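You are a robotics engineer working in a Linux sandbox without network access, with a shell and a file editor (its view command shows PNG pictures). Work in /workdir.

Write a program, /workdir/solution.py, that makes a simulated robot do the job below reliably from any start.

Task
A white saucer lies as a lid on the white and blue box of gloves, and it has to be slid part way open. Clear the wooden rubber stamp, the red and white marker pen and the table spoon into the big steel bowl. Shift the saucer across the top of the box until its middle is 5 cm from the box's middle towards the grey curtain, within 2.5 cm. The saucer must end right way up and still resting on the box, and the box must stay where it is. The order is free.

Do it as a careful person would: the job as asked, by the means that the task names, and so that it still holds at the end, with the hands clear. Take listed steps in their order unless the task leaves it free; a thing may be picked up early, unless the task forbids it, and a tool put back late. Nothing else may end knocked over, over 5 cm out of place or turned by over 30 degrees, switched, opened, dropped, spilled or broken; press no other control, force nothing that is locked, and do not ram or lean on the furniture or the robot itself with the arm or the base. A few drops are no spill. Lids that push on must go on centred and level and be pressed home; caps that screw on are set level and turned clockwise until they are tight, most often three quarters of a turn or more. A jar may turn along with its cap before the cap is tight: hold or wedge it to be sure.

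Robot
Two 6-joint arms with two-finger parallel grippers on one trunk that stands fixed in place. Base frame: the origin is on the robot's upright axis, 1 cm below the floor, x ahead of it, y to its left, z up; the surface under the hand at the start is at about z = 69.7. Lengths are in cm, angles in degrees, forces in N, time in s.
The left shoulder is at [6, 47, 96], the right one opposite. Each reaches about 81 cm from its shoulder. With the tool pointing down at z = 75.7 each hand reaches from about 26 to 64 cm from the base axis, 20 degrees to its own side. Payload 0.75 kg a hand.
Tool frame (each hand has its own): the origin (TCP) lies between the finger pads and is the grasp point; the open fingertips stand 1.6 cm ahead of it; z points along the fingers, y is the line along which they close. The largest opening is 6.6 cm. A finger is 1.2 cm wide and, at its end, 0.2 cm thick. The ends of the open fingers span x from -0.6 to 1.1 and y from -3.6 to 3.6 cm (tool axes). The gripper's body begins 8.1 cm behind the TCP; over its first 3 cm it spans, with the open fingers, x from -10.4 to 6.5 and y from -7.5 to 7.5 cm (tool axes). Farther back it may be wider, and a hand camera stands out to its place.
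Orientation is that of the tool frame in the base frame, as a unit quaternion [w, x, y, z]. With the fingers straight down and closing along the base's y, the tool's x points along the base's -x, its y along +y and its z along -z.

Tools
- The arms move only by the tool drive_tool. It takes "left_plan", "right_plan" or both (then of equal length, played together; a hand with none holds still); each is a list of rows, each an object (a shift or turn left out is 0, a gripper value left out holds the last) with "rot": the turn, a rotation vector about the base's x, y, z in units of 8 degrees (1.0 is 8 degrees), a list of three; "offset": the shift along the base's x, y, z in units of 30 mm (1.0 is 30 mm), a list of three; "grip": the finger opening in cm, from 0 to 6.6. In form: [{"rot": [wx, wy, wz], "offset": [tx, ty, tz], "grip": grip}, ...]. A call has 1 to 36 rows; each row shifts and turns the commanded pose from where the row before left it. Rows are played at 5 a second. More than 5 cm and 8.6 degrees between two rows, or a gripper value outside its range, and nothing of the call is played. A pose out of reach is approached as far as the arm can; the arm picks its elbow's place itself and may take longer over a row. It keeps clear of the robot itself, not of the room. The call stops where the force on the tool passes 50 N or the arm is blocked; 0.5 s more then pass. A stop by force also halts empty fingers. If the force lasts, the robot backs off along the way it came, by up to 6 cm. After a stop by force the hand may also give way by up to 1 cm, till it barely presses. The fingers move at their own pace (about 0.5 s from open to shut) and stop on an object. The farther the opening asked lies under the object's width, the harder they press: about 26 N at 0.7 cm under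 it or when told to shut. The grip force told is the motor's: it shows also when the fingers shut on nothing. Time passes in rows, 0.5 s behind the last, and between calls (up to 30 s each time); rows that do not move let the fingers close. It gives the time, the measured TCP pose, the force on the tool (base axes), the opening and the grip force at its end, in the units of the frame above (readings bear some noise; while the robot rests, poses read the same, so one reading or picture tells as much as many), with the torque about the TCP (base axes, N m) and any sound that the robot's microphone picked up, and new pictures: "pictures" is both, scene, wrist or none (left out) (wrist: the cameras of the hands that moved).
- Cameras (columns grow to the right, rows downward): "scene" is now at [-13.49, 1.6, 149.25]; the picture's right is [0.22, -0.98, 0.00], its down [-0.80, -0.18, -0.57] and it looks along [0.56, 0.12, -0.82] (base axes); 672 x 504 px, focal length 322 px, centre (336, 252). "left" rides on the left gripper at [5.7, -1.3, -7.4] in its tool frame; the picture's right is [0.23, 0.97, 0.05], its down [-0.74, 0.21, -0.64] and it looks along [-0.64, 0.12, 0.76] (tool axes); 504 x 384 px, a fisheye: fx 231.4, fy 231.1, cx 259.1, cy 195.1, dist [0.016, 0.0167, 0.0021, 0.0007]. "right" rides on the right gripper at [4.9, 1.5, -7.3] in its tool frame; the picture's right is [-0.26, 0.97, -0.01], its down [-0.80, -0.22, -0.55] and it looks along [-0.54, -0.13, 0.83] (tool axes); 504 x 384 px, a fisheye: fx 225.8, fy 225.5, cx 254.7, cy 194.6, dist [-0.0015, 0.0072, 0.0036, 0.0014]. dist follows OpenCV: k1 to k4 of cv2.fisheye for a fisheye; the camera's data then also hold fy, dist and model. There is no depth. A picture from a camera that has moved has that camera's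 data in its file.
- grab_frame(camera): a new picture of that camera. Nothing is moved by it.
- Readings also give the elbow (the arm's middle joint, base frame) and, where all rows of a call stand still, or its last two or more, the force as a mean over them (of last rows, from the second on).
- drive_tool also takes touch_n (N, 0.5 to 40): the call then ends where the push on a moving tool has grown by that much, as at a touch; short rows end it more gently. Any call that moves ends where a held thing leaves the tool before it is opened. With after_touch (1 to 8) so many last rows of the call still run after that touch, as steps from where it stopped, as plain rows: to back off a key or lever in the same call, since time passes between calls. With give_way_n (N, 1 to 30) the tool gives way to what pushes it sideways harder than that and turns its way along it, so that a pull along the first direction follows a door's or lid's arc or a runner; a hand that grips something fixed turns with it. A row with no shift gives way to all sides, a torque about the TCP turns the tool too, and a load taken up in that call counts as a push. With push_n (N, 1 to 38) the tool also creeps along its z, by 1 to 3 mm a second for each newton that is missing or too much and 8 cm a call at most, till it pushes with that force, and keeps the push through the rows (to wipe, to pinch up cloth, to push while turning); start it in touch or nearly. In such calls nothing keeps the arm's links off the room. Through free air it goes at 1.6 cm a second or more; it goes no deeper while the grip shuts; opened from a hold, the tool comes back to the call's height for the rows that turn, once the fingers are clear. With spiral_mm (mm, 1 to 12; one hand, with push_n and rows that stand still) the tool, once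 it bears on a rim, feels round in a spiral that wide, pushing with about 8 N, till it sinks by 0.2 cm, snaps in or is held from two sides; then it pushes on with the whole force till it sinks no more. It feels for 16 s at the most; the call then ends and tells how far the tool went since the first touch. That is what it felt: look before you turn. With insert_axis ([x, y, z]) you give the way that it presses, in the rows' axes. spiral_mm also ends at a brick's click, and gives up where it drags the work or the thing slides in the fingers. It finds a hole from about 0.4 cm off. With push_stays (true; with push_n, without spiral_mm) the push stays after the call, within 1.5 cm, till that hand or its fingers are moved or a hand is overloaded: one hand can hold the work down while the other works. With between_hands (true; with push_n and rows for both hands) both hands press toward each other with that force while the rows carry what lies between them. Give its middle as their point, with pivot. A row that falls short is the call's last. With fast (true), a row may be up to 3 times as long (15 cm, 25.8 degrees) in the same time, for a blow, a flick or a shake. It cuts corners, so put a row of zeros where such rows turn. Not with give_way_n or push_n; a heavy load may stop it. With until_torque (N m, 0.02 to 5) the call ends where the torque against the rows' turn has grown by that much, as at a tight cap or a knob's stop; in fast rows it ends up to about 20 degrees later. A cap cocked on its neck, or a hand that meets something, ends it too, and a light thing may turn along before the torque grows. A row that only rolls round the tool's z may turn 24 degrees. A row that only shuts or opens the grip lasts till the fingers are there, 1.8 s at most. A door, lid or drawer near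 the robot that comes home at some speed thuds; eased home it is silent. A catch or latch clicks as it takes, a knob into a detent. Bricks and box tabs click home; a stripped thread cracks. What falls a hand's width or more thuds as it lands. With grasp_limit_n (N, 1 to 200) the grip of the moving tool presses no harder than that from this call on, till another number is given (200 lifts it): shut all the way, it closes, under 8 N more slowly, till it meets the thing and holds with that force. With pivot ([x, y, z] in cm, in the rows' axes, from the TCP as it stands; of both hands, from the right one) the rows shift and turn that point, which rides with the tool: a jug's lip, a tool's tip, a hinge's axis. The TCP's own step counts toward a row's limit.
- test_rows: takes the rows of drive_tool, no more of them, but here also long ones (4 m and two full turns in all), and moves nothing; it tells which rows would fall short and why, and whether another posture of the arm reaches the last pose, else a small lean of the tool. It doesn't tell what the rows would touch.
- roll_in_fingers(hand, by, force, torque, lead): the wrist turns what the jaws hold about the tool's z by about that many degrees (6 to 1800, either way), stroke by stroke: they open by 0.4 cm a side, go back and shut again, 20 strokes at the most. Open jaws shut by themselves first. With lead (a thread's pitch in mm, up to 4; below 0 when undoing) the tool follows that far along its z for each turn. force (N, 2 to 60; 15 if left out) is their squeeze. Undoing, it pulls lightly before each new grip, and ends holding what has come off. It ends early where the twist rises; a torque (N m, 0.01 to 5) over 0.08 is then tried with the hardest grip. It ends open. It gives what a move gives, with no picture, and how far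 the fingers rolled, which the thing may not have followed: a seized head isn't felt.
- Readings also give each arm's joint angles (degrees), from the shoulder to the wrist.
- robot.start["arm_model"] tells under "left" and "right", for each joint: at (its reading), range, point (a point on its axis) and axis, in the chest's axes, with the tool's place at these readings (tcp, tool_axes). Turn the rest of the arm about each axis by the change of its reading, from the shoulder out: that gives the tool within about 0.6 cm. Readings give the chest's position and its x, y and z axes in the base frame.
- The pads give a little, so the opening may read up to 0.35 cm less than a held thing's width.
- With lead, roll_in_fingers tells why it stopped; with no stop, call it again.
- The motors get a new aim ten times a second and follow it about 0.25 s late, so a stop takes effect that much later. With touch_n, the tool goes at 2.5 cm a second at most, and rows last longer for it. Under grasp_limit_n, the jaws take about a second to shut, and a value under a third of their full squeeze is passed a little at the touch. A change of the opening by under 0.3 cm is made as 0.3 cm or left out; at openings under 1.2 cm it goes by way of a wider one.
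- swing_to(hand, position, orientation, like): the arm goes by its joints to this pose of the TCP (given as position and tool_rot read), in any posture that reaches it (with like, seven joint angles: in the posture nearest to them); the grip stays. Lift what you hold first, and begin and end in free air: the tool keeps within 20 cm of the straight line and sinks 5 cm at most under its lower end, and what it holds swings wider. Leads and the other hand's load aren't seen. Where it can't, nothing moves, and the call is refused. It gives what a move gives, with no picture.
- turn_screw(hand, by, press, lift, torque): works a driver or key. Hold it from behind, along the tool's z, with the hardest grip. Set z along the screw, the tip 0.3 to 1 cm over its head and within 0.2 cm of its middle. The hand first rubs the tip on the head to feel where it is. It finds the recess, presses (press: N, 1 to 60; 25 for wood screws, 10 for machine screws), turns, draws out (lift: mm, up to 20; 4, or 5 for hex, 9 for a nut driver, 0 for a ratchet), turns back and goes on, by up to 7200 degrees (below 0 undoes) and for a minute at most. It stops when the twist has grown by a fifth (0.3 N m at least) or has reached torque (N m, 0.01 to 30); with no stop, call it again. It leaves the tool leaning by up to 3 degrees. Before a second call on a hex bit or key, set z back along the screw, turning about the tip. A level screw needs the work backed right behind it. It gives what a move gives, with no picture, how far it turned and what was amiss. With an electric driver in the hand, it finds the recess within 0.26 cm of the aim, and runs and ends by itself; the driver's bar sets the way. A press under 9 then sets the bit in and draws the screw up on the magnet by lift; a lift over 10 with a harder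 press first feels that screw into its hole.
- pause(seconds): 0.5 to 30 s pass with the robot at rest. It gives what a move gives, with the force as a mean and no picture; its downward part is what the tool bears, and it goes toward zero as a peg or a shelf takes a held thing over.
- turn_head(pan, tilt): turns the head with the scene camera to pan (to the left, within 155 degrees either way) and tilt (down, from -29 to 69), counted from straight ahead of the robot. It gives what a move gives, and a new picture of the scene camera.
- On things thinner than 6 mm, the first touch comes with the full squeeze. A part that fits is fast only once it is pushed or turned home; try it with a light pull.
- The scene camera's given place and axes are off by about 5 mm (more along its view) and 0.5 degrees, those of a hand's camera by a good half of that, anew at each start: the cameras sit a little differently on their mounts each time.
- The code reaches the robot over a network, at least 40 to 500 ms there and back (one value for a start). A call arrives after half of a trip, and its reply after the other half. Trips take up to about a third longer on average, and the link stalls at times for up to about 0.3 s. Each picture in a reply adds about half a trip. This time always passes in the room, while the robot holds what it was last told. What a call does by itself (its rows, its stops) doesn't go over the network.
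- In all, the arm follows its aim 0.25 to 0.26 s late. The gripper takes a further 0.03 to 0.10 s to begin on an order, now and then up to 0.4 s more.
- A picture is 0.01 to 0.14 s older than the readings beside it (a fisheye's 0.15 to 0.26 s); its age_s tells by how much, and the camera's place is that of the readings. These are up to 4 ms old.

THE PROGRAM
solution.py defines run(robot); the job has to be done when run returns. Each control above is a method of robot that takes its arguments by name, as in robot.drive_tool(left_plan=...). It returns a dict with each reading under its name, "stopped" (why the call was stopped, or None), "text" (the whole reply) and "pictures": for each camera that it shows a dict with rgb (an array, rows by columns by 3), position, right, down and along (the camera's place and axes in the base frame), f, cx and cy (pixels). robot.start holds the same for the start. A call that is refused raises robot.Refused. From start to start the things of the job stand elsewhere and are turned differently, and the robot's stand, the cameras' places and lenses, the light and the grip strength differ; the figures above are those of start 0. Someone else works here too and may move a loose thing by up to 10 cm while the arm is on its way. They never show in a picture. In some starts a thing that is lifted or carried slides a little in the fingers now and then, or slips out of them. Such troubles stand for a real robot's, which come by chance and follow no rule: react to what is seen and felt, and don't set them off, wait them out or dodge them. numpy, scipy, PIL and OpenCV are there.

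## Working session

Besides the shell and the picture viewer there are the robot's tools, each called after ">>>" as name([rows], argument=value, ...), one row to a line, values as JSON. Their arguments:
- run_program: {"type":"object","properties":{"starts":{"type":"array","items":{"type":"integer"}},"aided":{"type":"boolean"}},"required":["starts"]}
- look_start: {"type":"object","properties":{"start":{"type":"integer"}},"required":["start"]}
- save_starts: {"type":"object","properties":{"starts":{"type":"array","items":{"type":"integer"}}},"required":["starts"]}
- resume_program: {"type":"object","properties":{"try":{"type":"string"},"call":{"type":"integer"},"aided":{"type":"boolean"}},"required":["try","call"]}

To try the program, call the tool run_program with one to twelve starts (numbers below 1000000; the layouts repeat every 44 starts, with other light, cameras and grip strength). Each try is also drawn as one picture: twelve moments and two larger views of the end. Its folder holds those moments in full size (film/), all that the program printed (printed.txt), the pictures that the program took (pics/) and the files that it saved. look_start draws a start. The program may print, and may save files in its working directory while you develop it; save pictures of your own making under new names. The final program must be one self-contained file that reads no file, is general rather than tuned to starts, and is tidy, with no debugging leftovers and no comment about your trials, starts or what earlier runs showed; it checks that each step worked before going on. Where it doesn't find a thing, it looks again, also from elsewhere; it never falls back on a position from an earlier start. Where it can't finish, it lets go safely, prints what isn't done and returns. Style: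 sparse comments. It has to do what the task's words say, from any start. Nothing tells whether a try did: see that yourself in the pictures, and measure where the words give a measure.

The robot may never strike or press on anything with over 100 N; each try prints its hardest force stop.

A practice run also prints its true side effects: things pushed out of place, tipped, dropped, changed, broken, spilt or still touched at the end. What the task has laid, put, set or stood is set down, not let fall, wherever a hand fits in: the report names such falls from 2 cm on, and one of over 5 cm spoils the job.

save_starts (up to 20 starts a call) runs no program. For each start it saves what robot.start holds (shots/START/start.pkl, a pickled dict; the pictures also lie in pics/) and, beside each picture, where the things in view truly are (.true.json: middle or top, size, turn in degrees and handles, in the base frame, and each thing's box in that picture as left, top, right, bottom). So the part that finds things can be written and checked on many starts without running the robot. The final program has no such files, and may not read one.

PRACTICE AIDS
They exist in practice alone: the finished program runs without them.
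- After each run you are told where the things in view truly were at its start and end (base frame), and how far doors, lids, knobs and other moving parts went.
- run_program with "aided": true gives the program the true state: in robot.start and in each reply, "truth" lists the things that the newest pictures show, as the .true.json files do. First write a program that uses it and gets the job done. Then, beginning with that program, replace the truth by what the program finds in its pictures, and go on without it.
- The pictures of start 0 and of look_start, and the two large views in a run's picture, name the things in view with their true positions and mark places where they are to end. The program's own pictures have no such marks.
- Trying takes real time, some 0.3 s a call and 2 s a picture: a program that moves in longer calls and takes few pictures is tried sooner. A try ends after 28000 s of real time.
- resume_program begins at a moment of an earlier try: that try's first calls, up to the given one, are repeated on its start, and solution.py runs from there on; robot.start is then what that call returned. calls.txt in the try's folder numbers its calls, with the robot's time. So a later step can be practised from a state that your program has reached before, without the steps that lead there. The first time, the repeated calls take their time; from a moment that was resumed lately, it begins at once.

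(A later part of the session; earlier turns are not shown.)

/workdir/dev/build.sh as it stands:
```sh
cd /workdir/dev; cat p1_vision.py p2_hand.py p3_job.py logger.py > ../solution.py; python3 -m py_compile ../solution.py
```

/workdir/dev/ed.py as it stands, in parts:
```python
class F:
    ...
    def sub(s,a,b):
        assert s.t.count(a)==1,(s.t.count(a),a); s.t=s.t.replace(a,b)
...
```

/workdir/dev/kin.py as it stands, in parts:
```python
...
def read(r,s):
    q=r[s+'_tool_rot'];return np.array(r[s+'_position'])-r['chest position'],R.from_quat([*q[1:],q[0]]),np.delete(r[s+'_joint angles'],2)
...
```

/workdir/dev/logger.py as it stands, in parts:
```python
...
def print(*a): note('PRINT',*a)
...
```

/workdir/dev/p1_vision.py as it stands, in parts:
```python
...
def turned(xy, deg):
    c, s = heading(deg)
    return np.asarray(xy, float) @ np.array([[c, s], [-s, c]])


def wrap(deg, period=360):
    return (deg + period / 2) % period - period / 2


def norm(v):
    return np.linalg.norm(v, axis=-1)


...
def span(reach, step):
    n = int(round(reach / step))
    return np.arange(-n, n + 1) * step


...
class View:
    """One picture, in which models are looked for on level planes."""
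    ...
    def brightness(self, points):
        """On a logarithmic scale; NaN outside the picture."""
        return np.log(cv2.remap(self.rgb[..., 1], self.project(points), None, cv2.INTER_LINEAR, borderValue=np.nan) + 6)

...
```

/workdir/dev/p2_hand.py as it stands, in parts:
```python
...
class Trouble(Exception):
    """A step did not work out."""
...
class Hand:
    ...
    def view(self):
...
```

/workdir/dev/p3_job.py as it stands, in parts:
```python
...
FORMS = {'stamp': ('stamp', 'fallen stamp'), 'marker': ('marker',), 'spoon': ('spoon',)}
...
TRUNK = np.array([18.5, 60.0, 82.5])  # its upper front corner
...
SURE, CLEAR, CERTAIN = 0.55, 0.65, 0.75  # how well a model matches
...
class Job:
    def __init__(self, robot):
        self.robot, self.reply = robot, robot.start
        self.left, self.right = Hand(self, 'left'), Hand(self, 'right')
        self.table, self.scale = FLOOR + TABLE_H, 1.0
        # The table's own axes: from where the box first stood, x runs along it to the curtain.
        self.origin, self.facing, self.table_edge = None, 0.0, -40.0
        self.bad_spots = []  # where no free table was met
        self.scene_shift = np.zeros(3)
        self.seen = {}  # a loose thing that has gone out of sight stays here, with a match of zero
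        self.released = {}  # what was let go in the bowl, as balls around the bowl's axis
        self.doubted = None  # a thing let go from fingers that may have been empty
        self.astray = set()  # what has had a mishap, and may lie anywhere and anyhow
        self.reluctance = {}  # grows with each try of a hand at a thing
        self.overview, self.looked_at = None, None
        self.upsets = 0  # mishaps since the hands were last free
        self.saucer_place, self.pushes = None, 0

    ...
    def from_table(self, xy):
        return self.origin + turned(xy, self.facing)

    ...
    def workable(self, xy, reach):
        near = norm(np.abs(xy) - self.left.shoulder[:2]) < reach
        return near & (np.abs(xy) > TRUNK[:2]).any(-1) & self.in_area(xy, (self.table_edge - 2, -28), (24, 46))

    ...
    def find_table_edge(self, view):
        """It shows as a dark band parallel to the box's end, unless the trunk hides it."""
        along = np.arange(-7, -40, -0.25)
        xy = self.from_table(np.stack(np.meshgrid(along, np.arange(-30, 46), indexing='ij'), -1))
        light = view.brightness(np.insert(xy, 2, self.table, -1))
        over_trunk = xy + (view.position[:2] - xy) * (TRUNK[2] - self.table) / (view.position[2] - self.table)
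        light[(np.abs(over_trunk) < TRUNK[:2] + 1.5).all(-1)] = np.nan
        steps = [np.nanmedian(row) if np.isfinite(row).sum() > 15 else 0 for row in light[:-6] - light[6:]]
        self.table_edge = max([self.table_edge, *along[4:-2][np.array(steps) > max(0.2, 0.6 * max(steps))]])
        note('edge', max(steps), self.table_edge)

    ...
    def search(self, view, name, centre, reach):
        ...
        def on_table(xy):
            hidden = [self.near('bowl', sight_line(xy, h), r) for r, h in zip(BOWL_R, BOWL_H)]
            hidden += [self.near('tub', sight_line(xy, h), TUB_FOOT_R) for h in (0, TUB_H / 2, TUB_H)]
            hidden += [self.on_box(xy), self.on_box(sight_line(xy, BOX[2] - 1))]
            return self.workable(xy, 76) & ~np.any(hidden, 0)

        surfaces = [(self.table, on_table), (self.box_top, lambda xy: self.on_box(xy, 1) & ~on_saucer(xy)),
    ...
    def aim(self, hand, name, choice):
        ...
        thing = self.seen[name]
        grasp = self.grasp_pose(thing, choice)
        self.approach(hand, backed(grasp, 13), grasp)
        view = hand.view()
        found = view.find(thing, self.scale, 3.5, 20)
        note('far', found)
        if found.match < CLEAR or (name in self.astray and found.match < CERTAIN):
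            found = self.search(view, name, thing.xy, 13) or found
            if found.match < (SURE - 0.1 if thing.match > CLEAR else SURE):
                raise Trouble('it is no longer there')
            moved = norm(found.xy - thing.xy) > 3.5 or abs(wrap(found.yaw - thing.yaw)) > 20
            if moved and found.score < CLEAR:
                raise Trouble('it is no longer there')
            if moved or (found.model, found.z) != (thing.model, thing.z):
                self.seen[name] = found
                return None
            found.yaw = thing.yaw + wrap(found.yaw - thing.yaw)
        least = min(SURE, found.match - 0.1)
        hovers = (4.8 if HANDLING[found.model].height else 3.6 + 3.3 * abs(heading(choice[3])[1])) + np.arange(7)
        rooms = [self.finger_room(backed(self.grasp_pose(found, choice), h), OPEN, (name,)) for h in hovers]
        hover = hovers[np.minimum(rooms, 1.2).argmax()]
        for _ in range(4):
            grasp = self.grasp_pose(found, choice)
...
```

View /workdir/dev/m.png

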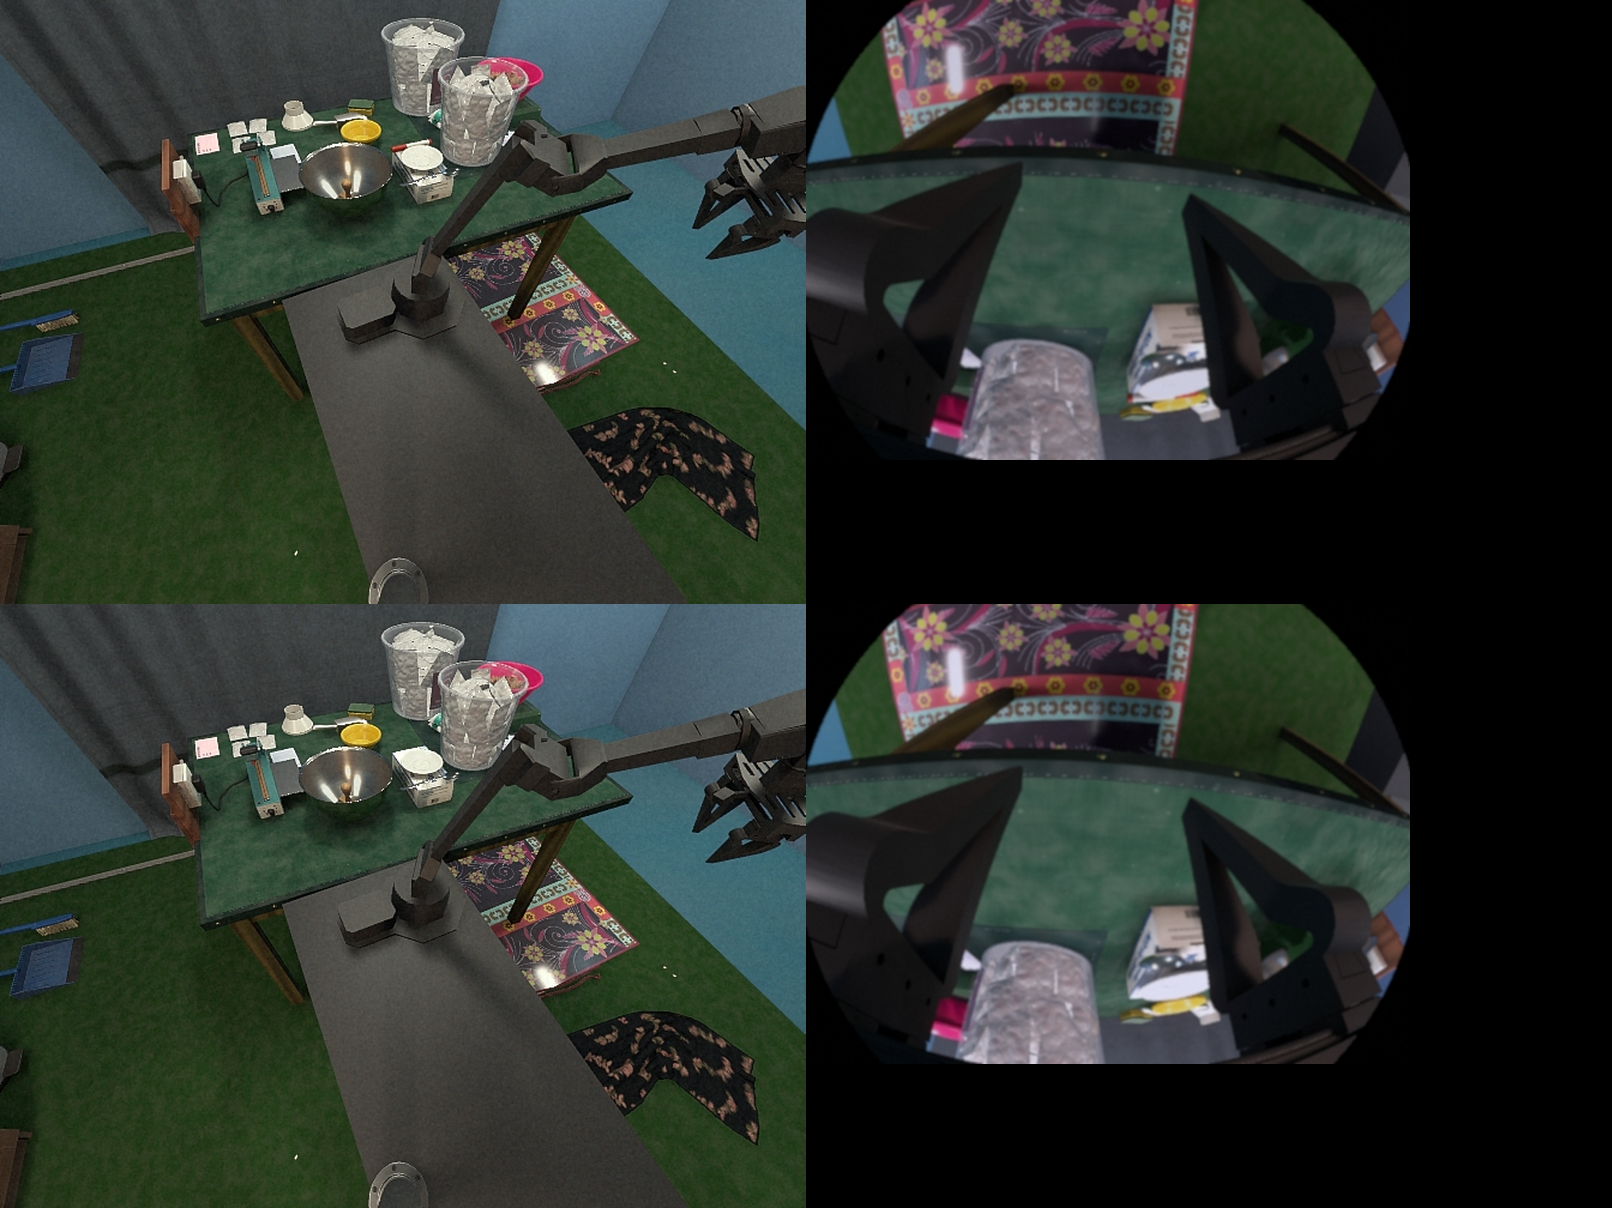

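```bash
cd /workdir/dev && grep -h ' edge ' ../runs/041_start349/notes.txt ../runs/038_start{41,85}/notes.txt; cat > t61.py <<'E'
import glob,pickle,re,sys,numpy as np
src=open('p1_vision.py').read()+open('p2_hand.py').read()+open('p3_job.py').read()
def note(*a): pass
exec(src)
def steps_for(view,origin,facing,table,turn):
    along=np.arange(-7,-44,-0.25)
    xy=origin+turned(np.stack(np.meshgrid(along,np.arange(-30,46),indexing='ij'),-1),facing+turn)
    light=view.brightness(np.insert(xy,2,table,-1))
    over=xy+(view.position[:2]-xy)*(TRUNK[2]-table)/(view.position[2]-table)
    light[(np.abs(over)<TRUNK[:2]+1.5).all(-1)]=np.nan
    st=np.array([np.nanmedian(r) if np.isfinite(r).sum()>15 else 0 for r in light[:-6]-light[6:]])
    return st.max(),max([-44,*along[4:-2][st>max(.2,.6*st.max())]])
out=[]
for p in sorted(glob.glob('/workdir/runs/03[0-9]*/log.pkl')+glob.glob('/workdir/runs/04*/log.pkl')):
    L=pickle.load(open(p,'rb'))
    for name,k,r in L:
        if name=='grab_frame' and k['camera']=='scene': pic=r['pictures']['scene']
        if name=='note' and r[0]=='survey': s=r
        if name=='note' and r[0]=='edge': break
    else: continue
    b=[float(x) for x in re.findall(r'-?\d+\.?\d*',s[4])];v=View(pic)
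    R={t:steps_for(v,np.array(b[:2]),b[3],b[2],t) for t in range(-6,7)}
    t=max(R,key=lambda t:R[t][0]);n=int(p.split('start')[1].split('/')[0])
    out.append((n%44,n,f'old {R[0][0]:.2f} {R[0][1]} new {t} {R[t][0]:.2f} {R[t][1]}'))
for o in sorted(out): print(*o)
E
python3 t61.py
```

```text
5 edge 0.12 -40.00
5 edge 0.91 -31.75
5 edge 0.74 -32.75
0 44 old 0.00 -44 new 6 0.04 -44
0 44 old 0.01 -44 new 6 0.04 -44
0 264 old 0.00 -44 new 4 0.06 -44
0 308 old 0.01 -44 new 4 0.09 -44
1 221 old 0.04 -44 new -2 0.07 -44
2 222 old 0.03 -44 new -6 0.04 -44
2 310 old 0.04 -44 new -6 0.05 -44
3 47 old 0.02 -44 new 5 0.03 -44
3 267 old 0.02 -44 new 5 0.03 -44
4 224 old 0.04 -44 new 5 0.06 -44
5 49 old 0.00 -44 new -4 0.02 -44
5 49 old 0.00 -44 new -5 0.00 -44
5 269 old 0.00 -44 new -6 0.00 -44
6 226 old 0.03 -44 new -4 0.05 -44
7 227 old 0.01 -44 new 3 0.03 -44
8 52 old 0.01 -44 new 2 0.07 -44
8 272 old 0.01 -44 new 3 0.05 -44
9 229 old 0.03 -44 new -5 0.05 -44
10 54 old 0.03 -44 new -2 0.05 -44
11 231 old 0.02 -44 new -4 0.05 -44
11 275 old 0.02 -44 new -6 0.04 -44
11 275 old 0.03 -44 new -6 0.04 -44
12 232 old 0.18 -44 new 4 0.30 -16.0
13 57 old 0.02 -44 new -1 0.04 -44
13 57 old 0.03 -44 new 5 0.03 -44
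13 321 old 0.02 -44 new 3 0.04 -44
14 234 old 0.03 -44 new -1 0.04 -44
15 235 old 0.06 -44 new 3 0.07 -44
16 236 old 0.03 -44 new -4 0.04 -44
17 237 old 0.00 -44 new -6 0.01 -44
21 21 old 0.43 -10.0 new 3 0.47 -9.25
21 109 old 0.42 -10.0 new 2 0.48 -9.5
21 285 old 0.43 -10.25 new 3 0.50 -9.25
21 329 old 0.38 -9.5 new 1 0.48 -9.25
22 22 old 0.86 -24.0 new 1 0.92 -23.75
22 66 old 0.89 -24.0 new -1 0.91 -24.0
22 286 old 0.90 -24.0 new 0 0.90 -24.0
22 330 old 0.93 -24.0 new 1 0.98 -23.75
26 70 old 0.40 -27.0 new 4 0.42 -24.5
26 290 old 0.03 -44 new 4 0.14 -44
40 40 old 0.04 -44 new 5 0.04 -44
40 84 old 0.03 -44 new -1 0.05 -44
40 304 old 0.04 -44 new -2 0.05 -44
41 41 old 0.90 -31.75 new 1 0.91 -32.0
41 85 old 0.65 -32.75 new -3 0.93 -32.5
41 349 old 0.19 -44 new 6 0.86 -31.75
```

```bash
cd /workdir/dev && cat ed.py && python3 - <<'E'
from ed import F
with F('p3_job.py') as f:
    f.sub('''        """It shows as a dark band parallel to the box's end, unless the trunk hides it."""
        along = np.arange(-7, -40, -0.25)
        xy = self.from_table(np.stack(np.meshgrid(along, np.arange(-30, 46), indexing='ij'), -1))
        light = view.brightness(np.insert(xy, 2, self.table, -1))
        over_trunk = xy + (view.position[:2] - xy) * (TRUNK[2] - self.table) / (view.position[2] - self.table)
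        light[(np.abs(over_trunk) < TRUNK[:2] + 1.5).all(-1)] = np.nan
        steps = [np.nanmedian(row) if np.isfinite(row).sum() > 15 else 0 for row in light[:-6] - light[6:]]
        self.table_edge = max([self.table_edge, *along[4:-2][np.array(steps) > max(0.2, 0.6 * max(steps))]])
''','''        """It shows as a dark band about parallel to the box's end, unless the trunk hides it."""
        def darkening(turn):
            xy = self.from_table(turned(np.stack(np.meshgrid(along, np.arange(-30, 46), indexing='ij'), -1), turn))
            light = view.brightness(np.insert(xy, 2, self.table, -1))
            over_trunk = xy + (view.position[:2] - xy) * (TRUNK[2] - self.table) / (view.position[2] - self.table)
            light[(np.abs(over_trunk) < TRUNK[:2] + 1.5).all(-1)] = np.nan
            drops = [np.nanmedian(row) if np.isfinite(row).sum() > 15 else 0 for row in light[:-6] - light[6:]]
            return np.array(drops) - 0.04 * abs(turn)

        along = np.arange(-7, -40, -0.25)
        steps = max(map(darkening, span(6, 2)), key=max)
        self.table_edge = max([self.table_edge, *along[4:-2][steps > max(0.2, 0.6 * max(steps))]])
''')
    f.sub('''        self.reluctance = {}  # grows''','''        self.misses = {name: [] for name in FORMS}  # where a closer look did not bear out a sighting
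        self.reluctance = {}  # grows''')
    f.sub('''            return self.workable(xy, 76) & ~np.any(hidden, 0)
''','''            misses = sum(norm(xy - place) < 4 for place in self.misses[name] if view is self.overview)
            return self.workable(xy, 76) & ~np.any(hidden, 0) & (misses < 2)
''')
    f.sub('''            if found.match < (SURE - 0.1 if thing.match > CLEAR else SURE):
                raise Trouble('it is no longer there')
            moved = norm(found.xy - thing.xy) > 3.5 or abs(wrap(found.yaw - thing.yaw)) > 20
            if moved and found.score < CLEAR:
                raise Trouble('it is no longer there')
''','''            moved = norm(found.xy - thing.xy) > 3.5 or abs(wrap(found.yaw - thing.yaw)) > 20
            if found.match < (SURE - 0.1 if thing.match > CLEAR else SURE) or (moved and found.score < CLEAR):
                self.misses[name].append(thing.xy)
                raise Trouble('it is no longer there')
''')
E
sh build.sh; python3 tl.py 041_start330 44 56 | cut -c1-150 | grep -v rim; python3 tl.py 041_start329 150 160 | cut -c1-150
```

```text
class F:
    def __init__(s,p): s.p='/workdir/dev/'+p; s.t=open(s.p).read()
    def __enter__(s): return s
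    def __exit__(s,e,*a):
        if e is None: open(s.p,'w').write(s.t)
    def sub(s,a,b):
        assert s.t.count(a)==1,(s.t.count(a),a); s.t=s.t.replace(a,b)
    def between(s,a,b,new):
        i=s.t.index(a);j=s.t.index(b,i) if b else len(s.t);s.t=s.t[:i]+new+s.t[j:]
44 grip 2.85 32.90 [-0.    0.07 -0.27]
44 lift [-0.02 -0.  ]
45       TRUE stamp [51.4, -78.8, 93.9] yaw -51.0 tilt 0 [89.8, 98.1]
45 lifted 2.89
45 bowl plan [-5.24 -0.84] [ 69.89 -63.91  84.48 142.58 -18.92  13.56] 18.09 0.00
46       TRUE stamp [73.6, -62.2, 99.5] yaw 18.0 tilt 23 [94.3, 104.7]
47 bowl far <bowl 75.1,-63.4 z77.1 y0 s0.64 m0.75>
48       TRUE stamp [69.2, -63.8, 89.0] yaw 14.0 tilt 5 [84.6, 93.4]
49 bowl near <bowl floor 75.3,-62.9 z77.1 y0 s0.54 m0.62>
50       TRUE stamp [69.3, -63.6, 85.8] yaw 15.0 tilt 3 [81.5, 90.1]
52       TRUE stamp [69.0, -63.5, 84.7] yaw 15.0 tilt 2 [80.5, 89.0]
52       TRUE bowl [74.7, -62.9, 83.5] yaw -44.0 tilt 0 [76.9, 90.1]
52 step 1.09 3.40
54       TRUE stamp [69.3, -63.4, 86.7] yaw 15.0 tilt 3 [82.4, 90.9]
55       TRUE stamp [73.8, -62.3, 79.0] yaw 23.0 tilt 89 [77.2, 80.7]
150 step 0.05 12.60
151 eased -0.04 -2.80
151 down -0.18 [ 0.34  0.25 -0.18] [ 50.   -13.49  72.98  43.     0.32  -4.09]
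152 unweight 0.01 -2.60
153 unweight 0.02 -3.70
154 unweight 0.04 -5.20
155 grip 1.71 32.10 [ 0.17  0.27 -0.11]
155 lift [-0.02 -0.  ]
156       TRUE marker [46.9, -16.1, 73.7] yaw 44.0 tilt 18 [72.6, 74.7]
156 STOP stopped in row 6 (right hand): the held thing left the tool; the commanded pose is now the measured one
156 PRINT marker: it is not in the fingers
160 grasps l [[inf, inf], [inf, inf], [inf, inf], [inf, inf], [inf, inf], [inf, inf], [inf, inf]]
160 grasps r [[2.8, 6.6]]
160 plan marker r [ 4.3 13.3 -3.5 -5.1  0. ] 13.25
160 approach [ 0.02 -0.01  0.01]
```

>>> run_program(starts=[349,320,318,326,327,328,331,332], aided=true)

```text
start 349: the program ran to its end; ended at 375 s after 218 calls; force stops 0; side effects: none; picture: runs/042_start349/film.png
truly, at the start (base frame, cm): rubber stamp middle [32.1, 97.2, 88.2], turned 87.0 degrees; marker pen middle [32.0, 106.3, 84.4], turned 177.0 degrees; spoon middle [30.0, 87.8, 84.2], turned -9.0 degrees; saucer middle [31.6, 97.2, 84.4], turned 87.0 degrees; box of nitrile gloves middle [31.6, 97.2, 79.8], turned 87.0 degrees
truly, at the end (base frame, cm): rubber stamp middle [4.9, 95.7, 80.9], turned 120.0 degrees; spoon middle [5.0, 97.6, 81.9], turned -19.0 degrees; saucer middle [32.0, 102.5, 84.4], turned 86.0 degrees; box of nitrile gloves middle [31.6, 97.2, 79.8], turned 87.0 degrees
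truly, parts that move: sealer arm turns from -22 (shut) to 0 (open) degrees: -22 at the start, -22 to -22 on the way, -22 at the end; sealer timer dial turns from -120 (shut) to 120 (open) degrees: -85.7 at the start, -85.7 to -85.7 on the way, -85.7 at the end

start 320: the program ran to its end; ended at 423 s after 232 calls; force stops 0; side effects: none; picture: runs/042_start320/film.png
truly, at the start (base frame, cm): rubber stamp middle [43.7, -16.0, 78.1], turned -4.0 degrees; mixing bowl top [33.9, 14.3, 68.1], turned -96.0 degrees; marker pen middle [51.6, -15.9, 74.8], turned 86.0 degrees; spoon middle [35.9, -14.7, 74.7], turned 86.0 degrees; saucer middle [43.8, -15.3, 74.8], turned -4.0 degrees; box of nitrile gloves middle [43.8, -15.3, 70.8], turned -4.0 degrees; mixed cracker bag middle [45.9, -30.8, 85.3], turned -114.0 degrees; mixed cracker bag middle [49.8, -31.2, 85.8], turned -175.0 degrees; mixed cracker bag middle [49.1, -36.6, 85.3], turned -96.0 degrees; mixed cracker bag middle [43.7, -36.9, 83.2], turned -81.0 degrees; mixed cracker bag middle [49.0, -39.6, 86.2], turned 150.0 degrees; mixed cracker bag middle [52.6, -27.3, 83.2], turned -171.0 degrees; mixed cracker bag middle [56.1, -34.5, 88.1], turned 2.0 degrees; mixed cracker bag middle [45.1, -31.4, 80.0], turned -127.0 degrees; mixed cracker bag middle [46.6, -33.8, 80.8], turned -83.0 degrees; mixed cracker bag middle [55.6, -31.2, 83.7], turned 13.0 degrees
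truly, at the end (base frame, cm): rubber stamp middle [35.1, 14.4, 71.8], turned 5.0 degrees; mixing bowl top [32.9, 14.1, 68.1], turned -90.0 degrees; marker pen middle [33.1, 14.0, 70.6], turned 131.0 degrees; spoon middle [34.4, 13.0, 72.5], turned 161.0 degrees; saucer middle [48.6, -15.2, 74.8], turned -2.0 degrees; box of nitrile gloves middle [43.9, -15.1, 70.8], turned -4.0 degrees; mixed cracker bag middle [49.0, -39.6, 86.2], turned 150.0 degrees; mixed cracker bag middle [43.7, -36.9, 83.2], turned -81.0 degrees; mixed cracker bag middle [49.1, -36.6, 85.3], turned -96.0 degrees; mixed cracker bag middle [45.9, -30.8, 85.3], turned -114.0 degrees; mixed cracker bag middle [47.5, -42.9, 82.0], turned -44.0 degrees; mixed cracker bag middle [49.8, -31.2, 85.8], turned -175.0 degrees; mixed cracker bag middle [50.0, -36.1, 83.5], turned 148.0 degrees; mixed cracker bag middle [53.5, -44.4, 84.5], turned 57.0 degrees; mixed cracker bag middle [53.7, -38.8, 85.1], turned 0.0 degrees; mixed cracker bag middle [46.6, -33.8, 80.8], turned -83.0 degrees
truly, parts that move: sealer timer dial turns from -120 (shut) to 120 (open) degrees: -85.7 at the start, -85.7 to -85.7 on the way, -85.7 at the end; sealer arm turns from -22 (shut) to 0 (open) degrees: -22 at the start, -22 to -22 on the way, -22 at the end

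start 318: the program ran to its end; ended at 461 s after 237 calls; force stops 0; side effects: none; picture: runs/042_start318/film.png
truly, at the start (base frame, cm): rubber stamp middle [43.9, -5.5, 86.8], turned 0.0 degrees; mixing bowl top [41.0, 18.9, 75.5], turned -4.0 degrees; marker pen middle [52.9, -4.5, 83.0], turned 90.0 degrees; spoon middle [34.4, -4.5, 82.9], turned -76.0 degrees; saucer middle [43.9, -4.6, 83.0], turned 0.0 degrees; box of nitrile gloves middle [43.9, -4.6, 78.5], turned 0.0 degrees; mixed cracker bag middle [45.9, -28.4, 94.9], turned -109.0 degrees; mixed cracker bag middle [50.4, -28.5, 95.5], turned -172.0 degrees; mixed cracker bag middle [45.2, -29.1, 88.9], turned -122.0 degrees; mixed cracker bag middle [53.1, -23.8, 92.6], turned -166.0 degrees; mixed cracker bag middle [44.1, -35.5, 92.5], turned -76.0 degrees; mixed cracker bag middle [47.1, -31.6, 89.8], turned -78.0 degrees; mixed cracker bag middle [50.2, -34.5, 95.0], turned -91.0 degrees; mixed cracker bag middle [50.9, -24.6, 86.3], turned -141.0 degrees; mixed cracker bag middle [50.4, -38.0, 95.8], turned 155.0 degrees; steel mixing bowl middle [41.0, 18.9, 81.6], turned -4.0 degrees
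truly, at the end (base frame, cm): rubber stamp middle [42.9, 17.1, 79.6], turned 23.0 degrees; mixing bowl top [40.8, 18.8, 75.5], turned -4.0 degrees; marker pen middle [40.1, 18.5, 77.4], turned 25.0 degrees; spoon middle [39.3, 19.2, 80.2], turned -72.0 degrees; saucer middle [48.8, -3.8, 83.0], turned 11.0 degrees; box of nitrile gloves middle [43.9, -4.6, 78.5], turned 0.0 degrees; mixed cracker bag middle [44.1, -35.5, 92.5], turned -76.0 degrees; mixed cracker bag middle [50.4, -38.0, 95.8], turned 155.0 degrees; mixed cracker bag middle [50.2, -34.5, 95.0], turned -91.0 degrees; mixed cracker bag middle [45.9, -28.4, 94.9], turned -109.0 degrees; mixed cracker bag middle [48.9, -41.9, 91.2], turned -40.0 degrees; mixed cracker bag middle [47.1, -31.6, 89.8], turned -78.0 degrees; mixed cracker bag middle [50.4, -28.5, 95.5], turned -172.0 degrees; mixed cracker bag middle [45.2, -29.1, 88.9], turned -122.0 degrees; mixed cracker bag middle [55.8, -43.0, 94.0], turned 61.0 degrees; mixed cracker bag middle [45.3, -36.9, 85.7], turned -83.0 degrees
truly, parts that move: sealer timer dial turns from -120 (shut) to 120 (open) degrees: -85.7 at the start, -85.7 to -85.7 on the way, -85.7 at the end; sealer arm turns from -22 (shut) to 0 (open) degrees: -22 at the start, -22 to -22 on the way, -22 at the end

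start 326: the program ran to its end; ended at 402 s after 206 calls; force stops 0; side effects: none; picture: runs/042_start326/film.png
truly, at the start (base frame, cm): rubber stamp middle [39.4, 0.3, 76.3], turned 5.0 degrees; mixing bowl top [44.7, 22.8, 66.4], turned 22.0 degrees; marker pen middle [47.2, 1.6, 72.9], turned 95.0 degrees; spoon middle [30.9, -0.1, 72.9], turned -82.0 degrees; saucer middle [39.4, 0.9, 72.9], turned 5.0 degrees; box of nitrile gloves middle [39.4, 0.9, 69.1], turned 5.0 degrees; mixed cracker bag middle [52.6, -16.6, 83.3], turned -105.0 degrees; mixed cracker bag middle [56.6, -16.4, 83.9], turned -166.0 degrees; mixed cracker bag middle [51.4, -22.9, 81.3], turned -72.0 degrees; mixed cracker bag middle [56.7, -21.7, 83.4], turned -88.0 degrees; mixed cracker bag middle [52.0, -17.3, 78.1], turned -118.0 degrees; mixed cracker bag middle [53.8, -19.3, 78.9], turned -74.0 degrees; mixed cracker bag middle [57.0, -24.7, 84.2], turned 158.0 degrees; mixed cracker bag middle [58.6, -12.0, 81.4], turned -162.0 degrees; steel mixing bowl middle [44.7, 22.8, 71.8], turned 22.0 degrees; mixed cracker bag middle [56.7, -12.9, 75.9], turned -137.0 degrees
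truly, at the end (base frame, cm): rubber stamp middle [46.2, 22.0, 70.0], turned 19.0 degrees; mixing bowl top [44.7, 22.7, 66.4], turned 21.0 degrees; marker pen middle [43.4, 23.5, 68.5], turned 54.0 degrees; spoon middle [43.5, 20.2, 71.1], turned 3.0 degrees; saucer middle [44.6, 0.8, 72.9], turned 0.0 degrees; box of nitrile gloves middle [39.5, 0.9, 69.1], turned 4.0 degrees
truly, parts that move: sealer arm turns from -22 (shut) to 0 (open) degrees: -22 at the start, -22 to -22 on the way, -22 at the end; sealer timer dial turns from -120 (shut) to 120 (open) degrees: -85.7 at the start, -85.7 to -85.7 on the way, -85.7 at the end

start 327: the program ran to its end; ended at 527 s after 293 calls; force stops 0; side effects: none; picture: runs/042_start327/film.png
truly, at the start (base frame, cm): rubber stamp middle [47.4, -6.9, 77.7], turned -4.0 degrees; mixing bowl top [42.3, 16.8, 67.7], turned -7.0 degrees; marker pen middle [55.4, -6.7, 74.3], turned 86.0 degrees; spoon middle [38.9, -6.4, 74.2], turned -96.0 degrees; saucer middle [47.4, -6.1, 74.3], turned -4.0 degrees; box of nitrile gloves middle [47.4, -6.1, 70.4], turned -4.0 degrees; mixed cracker bag middle [43.8, -23.6, 84.9], turned -114.0 degrees; mixed cracker bag middle [47.8, -24.0, 85.4], turned -175.0 degrees; mixed cracker bag middle [41.7, -29.7, 82.8], turned -81.0 degrees; mixed cracker bag middle [47.1, -29.4, 84.9], turned -96.0 degrees; mixed cracker bag middle [47.0, -32.4, 85.9], turned 150.0 degrees; mixed cracker bag middle [43.1, -24.2, 79.6], turned -127.0 degrees; mixed cracker bag middle [50.6, -20.0, 82.9], turned -171.0 degrees; mixed cracker bag middle [44.6, -26.5, 80.4], turned -82.0 degrees; mixed cracker bag middle [55.6, -26.5, 87.0], turned -7.0 degrees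; steel mixing bowl middle [42.3, 16.8, 73.2], turned -7.0 degrees
truly, at the end (base frame, cm): rubber stamp middle [44.0, 15.9, 71.3], turned -138.0 degrees; mixing bowl top [42.2, 16.9, 67.7], turned -6.0 degrees; marker pen middle [41.4, 16.6, 69.5], turned -137.0 degrees; spoon middle [41.3, 17.4, 71.8], turned -93.0 degrees; saucer middle [52.3, -6.7, 74.3], turned -4.0 degrees; box of nitrile gloves middle [47.4, -6.1, 70.4], turned -4.0 degrees; mixed cracker bag middle [47.0, -32.4, 85.9], turned 150.0 degrees; mixed cracker bag middle [41.7, -29.7, 82.8], turned -81.0 degrees; mixed cracker bag middle [47.1, -29.4, 84.9], turned -96.0 degrees; mixed cracker bag middle [45.5, -35.7, 81.7], turned -44.0 degrees; mixed cracker bag middle [51.5, -37.2, 84.2], turned 57.0 degrees; mixed cracker bag middle [43.8, -23.6, 84.9], turned -114.0 degrees; mixed cracker bag middle [51.6, -31.6, 84.7], turned -1.0 degrees; mixed cracker bag middle [47.8, -24.0, 85.4], turned -175.0 degrees; mixed cracker bag middle [44.6, -26.5, 80.4], turned -82.0 degrees; mixed cracker bag middle [55.1, -31.8, 85.7], turned 139.0 degrees
truly, parts that move: sealer timer dial turns from -120 (shut) to 120 (open) degrees: -85.7 at the start, -85.7 to -85.7 on the way, -85.7 at the end; sealer arm turns from -22 (shut) to 0 (open) degrees: -22 at the start, -22 to -22 on the way, -22 at the end

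start 328: the program ran to its end; ended at 550 s after 251 calls; force stops 0; side effects: none; picture: runs/042_start328/film.png
truly, at the start (base frame, cm): rubber stamp middle [38.5, -5.5, 76.5], turned 5.0 degrees; mixing bowl top [45.9, 22.2, 66.6], turned 14.0 degrees; marker pen middle [46.3, -4.1, 73.2], turned 95.0 degrees; spoon middle [30.7, -4.0, 73.0], turned 85.0 degrees; saucer middle [38.4, -4.8, 73.2], turned 5.0 degrees; box of nitrile gloves middle [38.4, -4.8, 69.3], turned 5.0 degrees; mixed cracker bag middle [52.7, -18.4, 83.7], turned -104.0 degrees; steel mixing bowl middle [45.9, 22.2, 72.0], turned 14.0 degrees; mixed cracker bag middle [51.5, -24.8, 81.6], turned -72.0 degrees; mixed cracker bag middle [56.7, -18.2, 84.2], turned -166.0 degrees; mixed cracker bag middle [52.1, -19.1, 78.4], turned -118.0 degrees; mixed cracker bag middle [56.9, -23.5, 83.8], turned -88.0 degrees; mixed cracker bag middle [53.9, -21.2, 79.2], turned -73.0 degrees; mixed cracker bag middle [57.2, -26.5, 84.5], turned 159.0 degrees; mixed cracker bag middle [58.8, -13.8, 81.7], turned -162.0 degrees; mixed cracker bag middle [63.3, -20.4, 86.6], turned 11.0 degrees
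truly, at the end (base frame, cm): rubber stamp middle [48.7, 21.0, 70.2], turned -69.0 degrees; mixing bowl top [46.3, 21.5, 66.6], turned 11.0 degrees; marker pen middle [46.1, 21.6, 68.5], turned -72.0 degrees; spoon middle [47.9, 23.9, 71.0], turned -152.0 degrees; saucer middle [43.5, -4.7, 73.2], turned 2.0 degrees; box of nitrile gloves middle [38.7, -4.9, 69.3], turned 4.0 degrees; mixed cracker bag middle [51.5, -24.7, 81.6], turned -72.0 degrees; mixed cracker bag middle [57.2, -26.5, 84.5], turned 158.0 degrees
truly, parts that move: sealer arm turns from -22 (shut) to 0 (open) degrees: -22 at the start, -22 to -22 on the way, -22 at the end; sealer timer dial turns from -120 (shut) to 120 (open) degrees: -85.7 at the start, -85.7 to -85.7 on the way, -85.7 at the end

start 331: the program ran to its end; ended at 708 s after 350 calls; force stops 0; side effects: none; picture: runs/042_start331/film.png
truly, at the start (base frame, cm): rubber stamp middle [41.9, -5.9, 86.3], turned -6.0 degrees; mixing bowl top [49.6, 15.7, 75.1], turned -5.0 degrees; marker pen middle [50.8, -5.9, 82.5], turned 84.0 degrees; spoon middle [33.1, -4.9, 82.5], turned -85.0 degrees; saucer middle [42.0, -4.9, 82.5], turned -6.0 degrees; box of nitrile gloves middle [42.0, -4.9, 78.2], turned -6.0 degrees; steel mixing bowl middle [49.6, 15.7, 81.2], turned -5.0 degrees; mixed cracker bag middle [49.5, -30.7, 94.3], turned -116.0 degrees; mixed cracker bag middle [48.6, -31.3, 88.4], turned -129.0 degrees; mixed cracker bag middle [53.9, -31.2, 94.9], turned -178.0 degrees; mixed cracker bag middle [46.9, -37.4, 92.0], turned -83.0 degrees; mixed cracker bag middle [57.1, -26.9, 92.1], turned -173.0 degrees; mixed cracker bag middle [50.2, -34.0, 89.3], turned -85.0 degrees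; mixed cracker bag middle [53.1, -37.2, 94.4], turned -100.0 degrees; mixed cracker bag middle [54.8, -27.5, 85.8], turned -148.0 degrees; mixed cracker bag middle [52.5, -35.9, 87.3], turned 171.0 degrees
truly, at the end (base frame, cm): rubber stamp middle [52.0, 14.0, 79.2], turned 22.0 degrees; mixing bowl top [49.8, 15.7, 75.1], turned -7.0 degrees; marker pen middle [48.4, 15.9, 77.1], turned 38.0 degrees; spoon middle [50.2, 16.9, 79.8], turned -88.0 degrees; saucer middle [47.0, -4.8, 82.5], turned -1.0 degrees; box of nitrile gloves middle [42.1, -4.9, 78.2], turned -6.0 degrees; mixed cracker bag middle [46.9, -37.4, 92.0], turned -83.0 degrees; mixed cracker bag middle [52.8, -40.6, 95.3], turned 147.0 degrees; mixed cracker bag middle [49.5, -30.7, 94.3], turned -116.0 degrees; mixed cracker bag middle [53.1, -37.2, 94.4], turned -100.0 degrees; mixed cracker bag middle [50.9, -44.2, 90.6], turned -46.0 degrees; mixed cracker bag middle [50.2, -34.0, 89.3], turned -85.0 degrees; mixed cracker bag middle [53.9, -36.8, 92.3], turned 146.0 degrees; mixed cracker bag middle [53.9, -31.2, 94.9], turned -178.0 degrees; mixed cracker bag middle [48.6, -31.3, 88.4], turned -129.0 degrees; mixed cracker bag middle [47.9, -38.9, 85.2], turned -89.0 degrees
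truly, parts that move: sealer arm turns from -22 (shut) to 0 (open) degrees: -22 at the start, -22 to -22 on the way, -22 at the end; sealer timer dial turns from -120 (shut) to 120 (open) degrees: -85.7 at the start, -85.7 to -85.7 on the way, -85.7 at the end

start 332: the program ran to its end; ended at 446 s after 215 calls; force stops 0; side effects: none; picture: runs/042_start332/film.png
truly, at the start (base frame, cm): rubber stamp middle [35.2, -5.9, 75.9], turned 3.0 degrees; mixing bowl top [34.5, 17.4, 66.0], turned 20.0 degrees; marker pen middle [42.9, -4.8, 72.5], turned 93.0 degrees; spoon middle [26.1, -6.3, 72.4], turned 88.0 degrees; saucer middle [35.1, -5.2, 72.5], turned 3.0 degrees; box of nitrile gloves middle [35.1, -5.2, 68.7], turned 3.0 degrees; steel mixing bowl middle [34.5, 17.4, 71.4], turned 20.0 degrees; mixed cracker bag middle [51.2, -26.2, 83.0], turned -106.0 degrees; mixed cracker bag middle [55.1, -26.1, 83.5], turned -169.0 degrees; mixed cracker bag middle [49.8, -32.4, 80.9], turned -74.0 degrees; mixed cracker bag middle [50.6, -26.9, 77.7], turned -120.0 degrees; mixed cracker bag middle [55.3, -31.4, 83.1], turned -92.0 degrees; mixed cracker bag middle [57.4, -21.9, 81.0], turned -164.0 degrees; mixed cracker bag middle [52.3, -29.0, 78.5], turned -76.0 degrees; mixed cracker bag middle [55.4, -34.5, 83.9], turned 155.0 degrees; mixed cracker bag middle [61.7, -28.6, 85.8], turned 9.0 degrees
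truly, at the end (base frame, cm): rubber stamp middle [37.4, 17.1, 69.6], turned 172.0 degrees; mixing bowl top [35.2, 17.0, 66.0], turned 20.0 degrees; marker pen middle [57.9, -13.6, 66.5], turned 53.0 degrees; spoon middle [37.1, 15.3, 70.1], turned 141.0 degrees; saucer middle [40.4, -5.8, 72.5], turned 1.0 degrees; box of nitrile gloves middle [35.3, -5.5, 68.7], turned 2.0 degrees; mixed cracker bag middle [54.2, -34.0, 83.8], turned 150.0 degrees; mixed cracker bag middle [48.8, -31.6, 80.9], turned -78.0 degrees; mixed cracker bag middle [54.4, -31.0, 83.0], turned -96.0 degrees; mixed cracker bag middle [50.7, -25.5, 83.0], turned -111.0 degrees; mixed cracker bag middle [52.8, -37.3, 79.7], turned -44.0 degrees; mixed cracker bag middle [58.7, -38.5, 82.2], turned 57.0 degrees; mixed cracker bag middle [54.6, -25.6, 83.5], turned -174.0 degrees; mixed cracker bag middle [55.0, -30.5, 81.1], turned 151.0 degrees; mixed cracker bag middle [51.6, -28.3, 78.5], turned -79.0 degrees; mixed cracker bag middle [58.7, -33.1, 82.8], turned 1.0 degrees
truly, parts that move: sealer arm turns from -22 (shut) to 0 (open) degrees: -22 at the start, -22 to -22 on the way, -22 at the end; sealer timer dial turns from -120 (shut) to 120 (open) degrees: -85.7 at the start, -85.7 to -85.7 on the way, -85.7 at the end
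```

```bash
cd /workdir/dev && python3 ev.py '042_*' | sed -E 's/\| [0-9]+ way \[[^]]*\] //g' | cut -c1-1100; python3 tl.py 042_start332 48 110 | grep -vE ' (step|rim|unweight|eased) ' | cut -c1-150
```

```text
== 042_start318 TRUE 1.10 75.1 | 27 plan stamp l  | 67 plan marker r | 104 plan marker l | 139 *marker [0.3,-0.7,-0.5] t40 | 140 *marker [1.9,-2.1,-0.9] t61 | 144 plan spoon l  | 237 PRINT Done.
== 042_start320 TRUE 0.98 67.8 | 24 plan stamp r  | 50 plan stamp l  | 90 plan marker r | 131 *marker [2.4,4.1,-3.3] t72 | 132 *stamp [-0.9,0.1,0.0] t0 | 132 *marker [-0.6,-0.1,-0.1] t72 | 132 *bowl [-1.0,-0.2,0.0] t0 | 136 plan spoon r  | 199 *spoon [2.7,3.8,-3.3] t21 | 232 PRINT Done.
== 042_start326 TRUE 0.97 66.0 | 27 plan stamp l  | 72 plan marker l | 110 *marker [1.5,-1.1,-1.2] t132 | 115 plan spoon l  | 162 *marker [-0.8,0.6,-0.1] t46 | 172 *spoon [-0.2,0.5,-0.7] t23 | 206 PRINT Done.
== 042_start327 TRUE 0.98 67.3 | 23 plan stamp r  | 52 plan stamp l  | 94 plan marker r | 112 *saucer [0.0,0.0,0.3] t8 | 115 *saucer [-0.7,-0.5,-0.3] t0 | 140 plan marker l | 143 *marker [0.5,5.8,0.2] t97 | 144 *marker [0.1,1.1,-0.1] t90 | 146 PRINT marker: it is no longer there | 149 plan marker l | 186 *marker [0.7,-0.7,-1.4] t156 | 187 *marker [2.4,-1.7,-1.1] t12 | 191 plan spoon l  | 257 *spoon [-0.4,0.9,-0.8] t15 | 293 PRINT Done.
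== 042_start328 TRUE 0.98 66.2 | 24 plan stamp l  | 66 plan marker l | 80 *spoon [-0.2,4.9,-1.4] t39 | 81 *spoon [-0.6,5.8,-1.6] t26 | 86 *marker [0.3,1.4,-0.2] t54 | 86 STOP stopped in row 6 (left hand): the held thing left the tool; the commanded pose is now the measu | 86 PRINT marker: it is not in the fingers | 90 plan marker l | 105 *box [0.3,-0.3,-0.1] t0 | 132 *marker [2.4,1.3,-1.5] t65 | 137 plan spoon l  | 156 *spoon [-0.5,3.5,4.7] t25 | 157 *spoon [0.1,0.1,9.9] t25 | 159 *spoon [11.8,8.2,7.9] t34 | 161 *spoon [4.1,4.6,-11.4] t34 | 163 *spoon [-0.1,0.1,-1.4] t34 | 167 *spoon [0.0,-0.1,-0.8] t34 | 173 *spoon [0.1,-0.2,-0.8] t34 | 177 *spoon [0.1,-0.1,-0.7] t34 | 181 *spoon [-0.1,0.0,-0.8] t34 | 187 *spoon [0.1,0.0,-0.9] t34 | 191 *spoon [-0.1,0.0,-0.7] t34 | 195 *stamp [0.6,0.0,0.0] t0 | 197 *stamp [0.3,-0.9,0.0] t0 | 197 *marker [0.7,-0.5,-0.1] t67 | 197 *spoon [2.5,1.0,-4.1] t29 | 197 *bowl [0.4,-0.7,0.0] t0 | 251 PRINT Done.
== 042_start331 TRUE 1.09 74.7 | 26 plan stamp l  | 68 plan marker r | 112 plan marker l | 149 *marker [0.3,0.0,-1.0] t38 | 154 plan spoon l  | 169 *spoon [-0.5,-6.7,-1.9] t38 | 170 *spoon [-0.7,-9.0,-5.0] t14 | 219 plan spoon r  | 255 *spoon [0.2,0.0,-0.1] t4 | 260 plan spoon l  | 316 *spoon [-0.1,0.3,-0.2] t23 | 350 PRINT Done.
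== 042_start332 TRUE 0.97 65.6 | 27 plan stamp l  | 74 plan marker l | 98 *marker [12.5,-6.7,-11.1] t160 | 98 STOP stopped in row 22 (left hand): the held thing left the tool; the commanded pose is now the meas | 98 PRINT marker: it is not in the fingers | 99 *marker [2.3,-1.7,0.1] t18 | 104 plan marker l | 104 PRINT marker: no hand has room to take it | 107 plan spoon l  | 124 *box [0.2,-0.4,-0.1] t0 | 125 *spoon [0.2,-0.6,0.0] t1 | 167 *bowl [0.7,-0.4,0.0] t0 | 170 *spoon [2.8,-1.9,-0.9] t33 | 207 plan marker l | 207 PRINT marker: no hand has room to take it | 212 plan marker l | 212 PRINT marker: no hand has room to take it | 215 PRINT Not done: the marker is not in the bowl.
== 042_start349 TRUE 1.13 76.3 | 29 plan stamp l  | 74 plan marker l | 113 *marker [0.0,-0.1,-2.0] t31 | 121 plan spoon l  | 218 PRINT Done.
50       TRUE stamp [36.8, 17.3, 71.8] yaw 170.0 tilt 4 [68.1, 75.6]
54       TRUE stamp [36.8, 17.3, 71.1] yaw 170.0 tilt 4 [67.3, 74.9]
58       TRUE stamp [36.9, 17.2, 70.6] yaw 170.0 tilt 4 [66.8, 74.4]
60       TRUE stamp [36.9, 17.2, 70.1] yaw 170.0 tilt 4 [66.4, 73.9]
66       TRUE stamp [37.0, 17.1, 69.7] yaw 170.0 tilt 3 [66.0, 73.5]
74 grasps l [[4.5, 3.3]]
74 grasps r [[1.4, 24.5], [1.6, 23.9], [7.6, 23.4], [16.4, 19.3]]
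74 plan marker l [ 4.3 13.5 16.2  4.2  0. ] 4.54
74 approach [ 0.02 -0.01  0.01]
76 far <marker 43.7,-5.8 z71.5 y96 s0.73 m0.88>
78 near <marker 43.5,-5.4 z71.5 y101 s0.79 m0.95> [42.85 -0.57 75.73] 3.84
89       TRUE marker [43.1, -5.2, 72.5] yaw 92.0 tilt 0 [71.7, 73.3]
90 down 0.43 [ 0.33 -0.3   0.43] [ 42.67  -1.38  71.82 101.    -7.21  15.08]
96 grip 1.79 31.70 [ 0.19 -0.2   0.47]
96 lift [-0.02 -0.  ]
97       TRUE marker [43.1, -5.2, 77.5] yaw 92.0 tilt 0 [76.7, 78.4]
97 lifted 1.79
97 bowl plan [-2.97 -4.84] [ 31.74  12.93  69.15 270.     7.36  -1.74] 3.53 0.00
98       TRUE marker [55.6, -11.9, 66.4] yaw 54.0 tilt 160 [65.2, 67.6]
98 STOP stopped in row 22 (left hand): the held thing left the tool; the commanded pose is now the measured one
98 PRINT marker: it is not in the fingers
99       TRUE marker [57.9, -13.6, 66.5] yaw 53.0 tilt 18 [65.4, 67.6]
102 approach [ 0.02 -0.01  0.01]
104 grasps l [[inf, inf]]
104 grasps r [[inf, inf], [inf, inf], [inf, inf], [inf, inf]]
104 plan marker l [  4.3   8.2  -4.2  10.1 -45. ] inf
104 PRINT marker: no hand has room to take it
107 grasps l [[4.2, 1.5]]
107 grasps r [[2.7, 15.1], [2.9, 14.4], [2.8, 15.5], [3.5, 16.0]]
107 plan spoon l [  0.9 163.  -10.8   7.    0. ] 4.22
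107 approach [ 0.02 -0.01  0.01]
109 far <spoon 26.6,-7.9 z71.5 y95 s0.80 m0.78>
```

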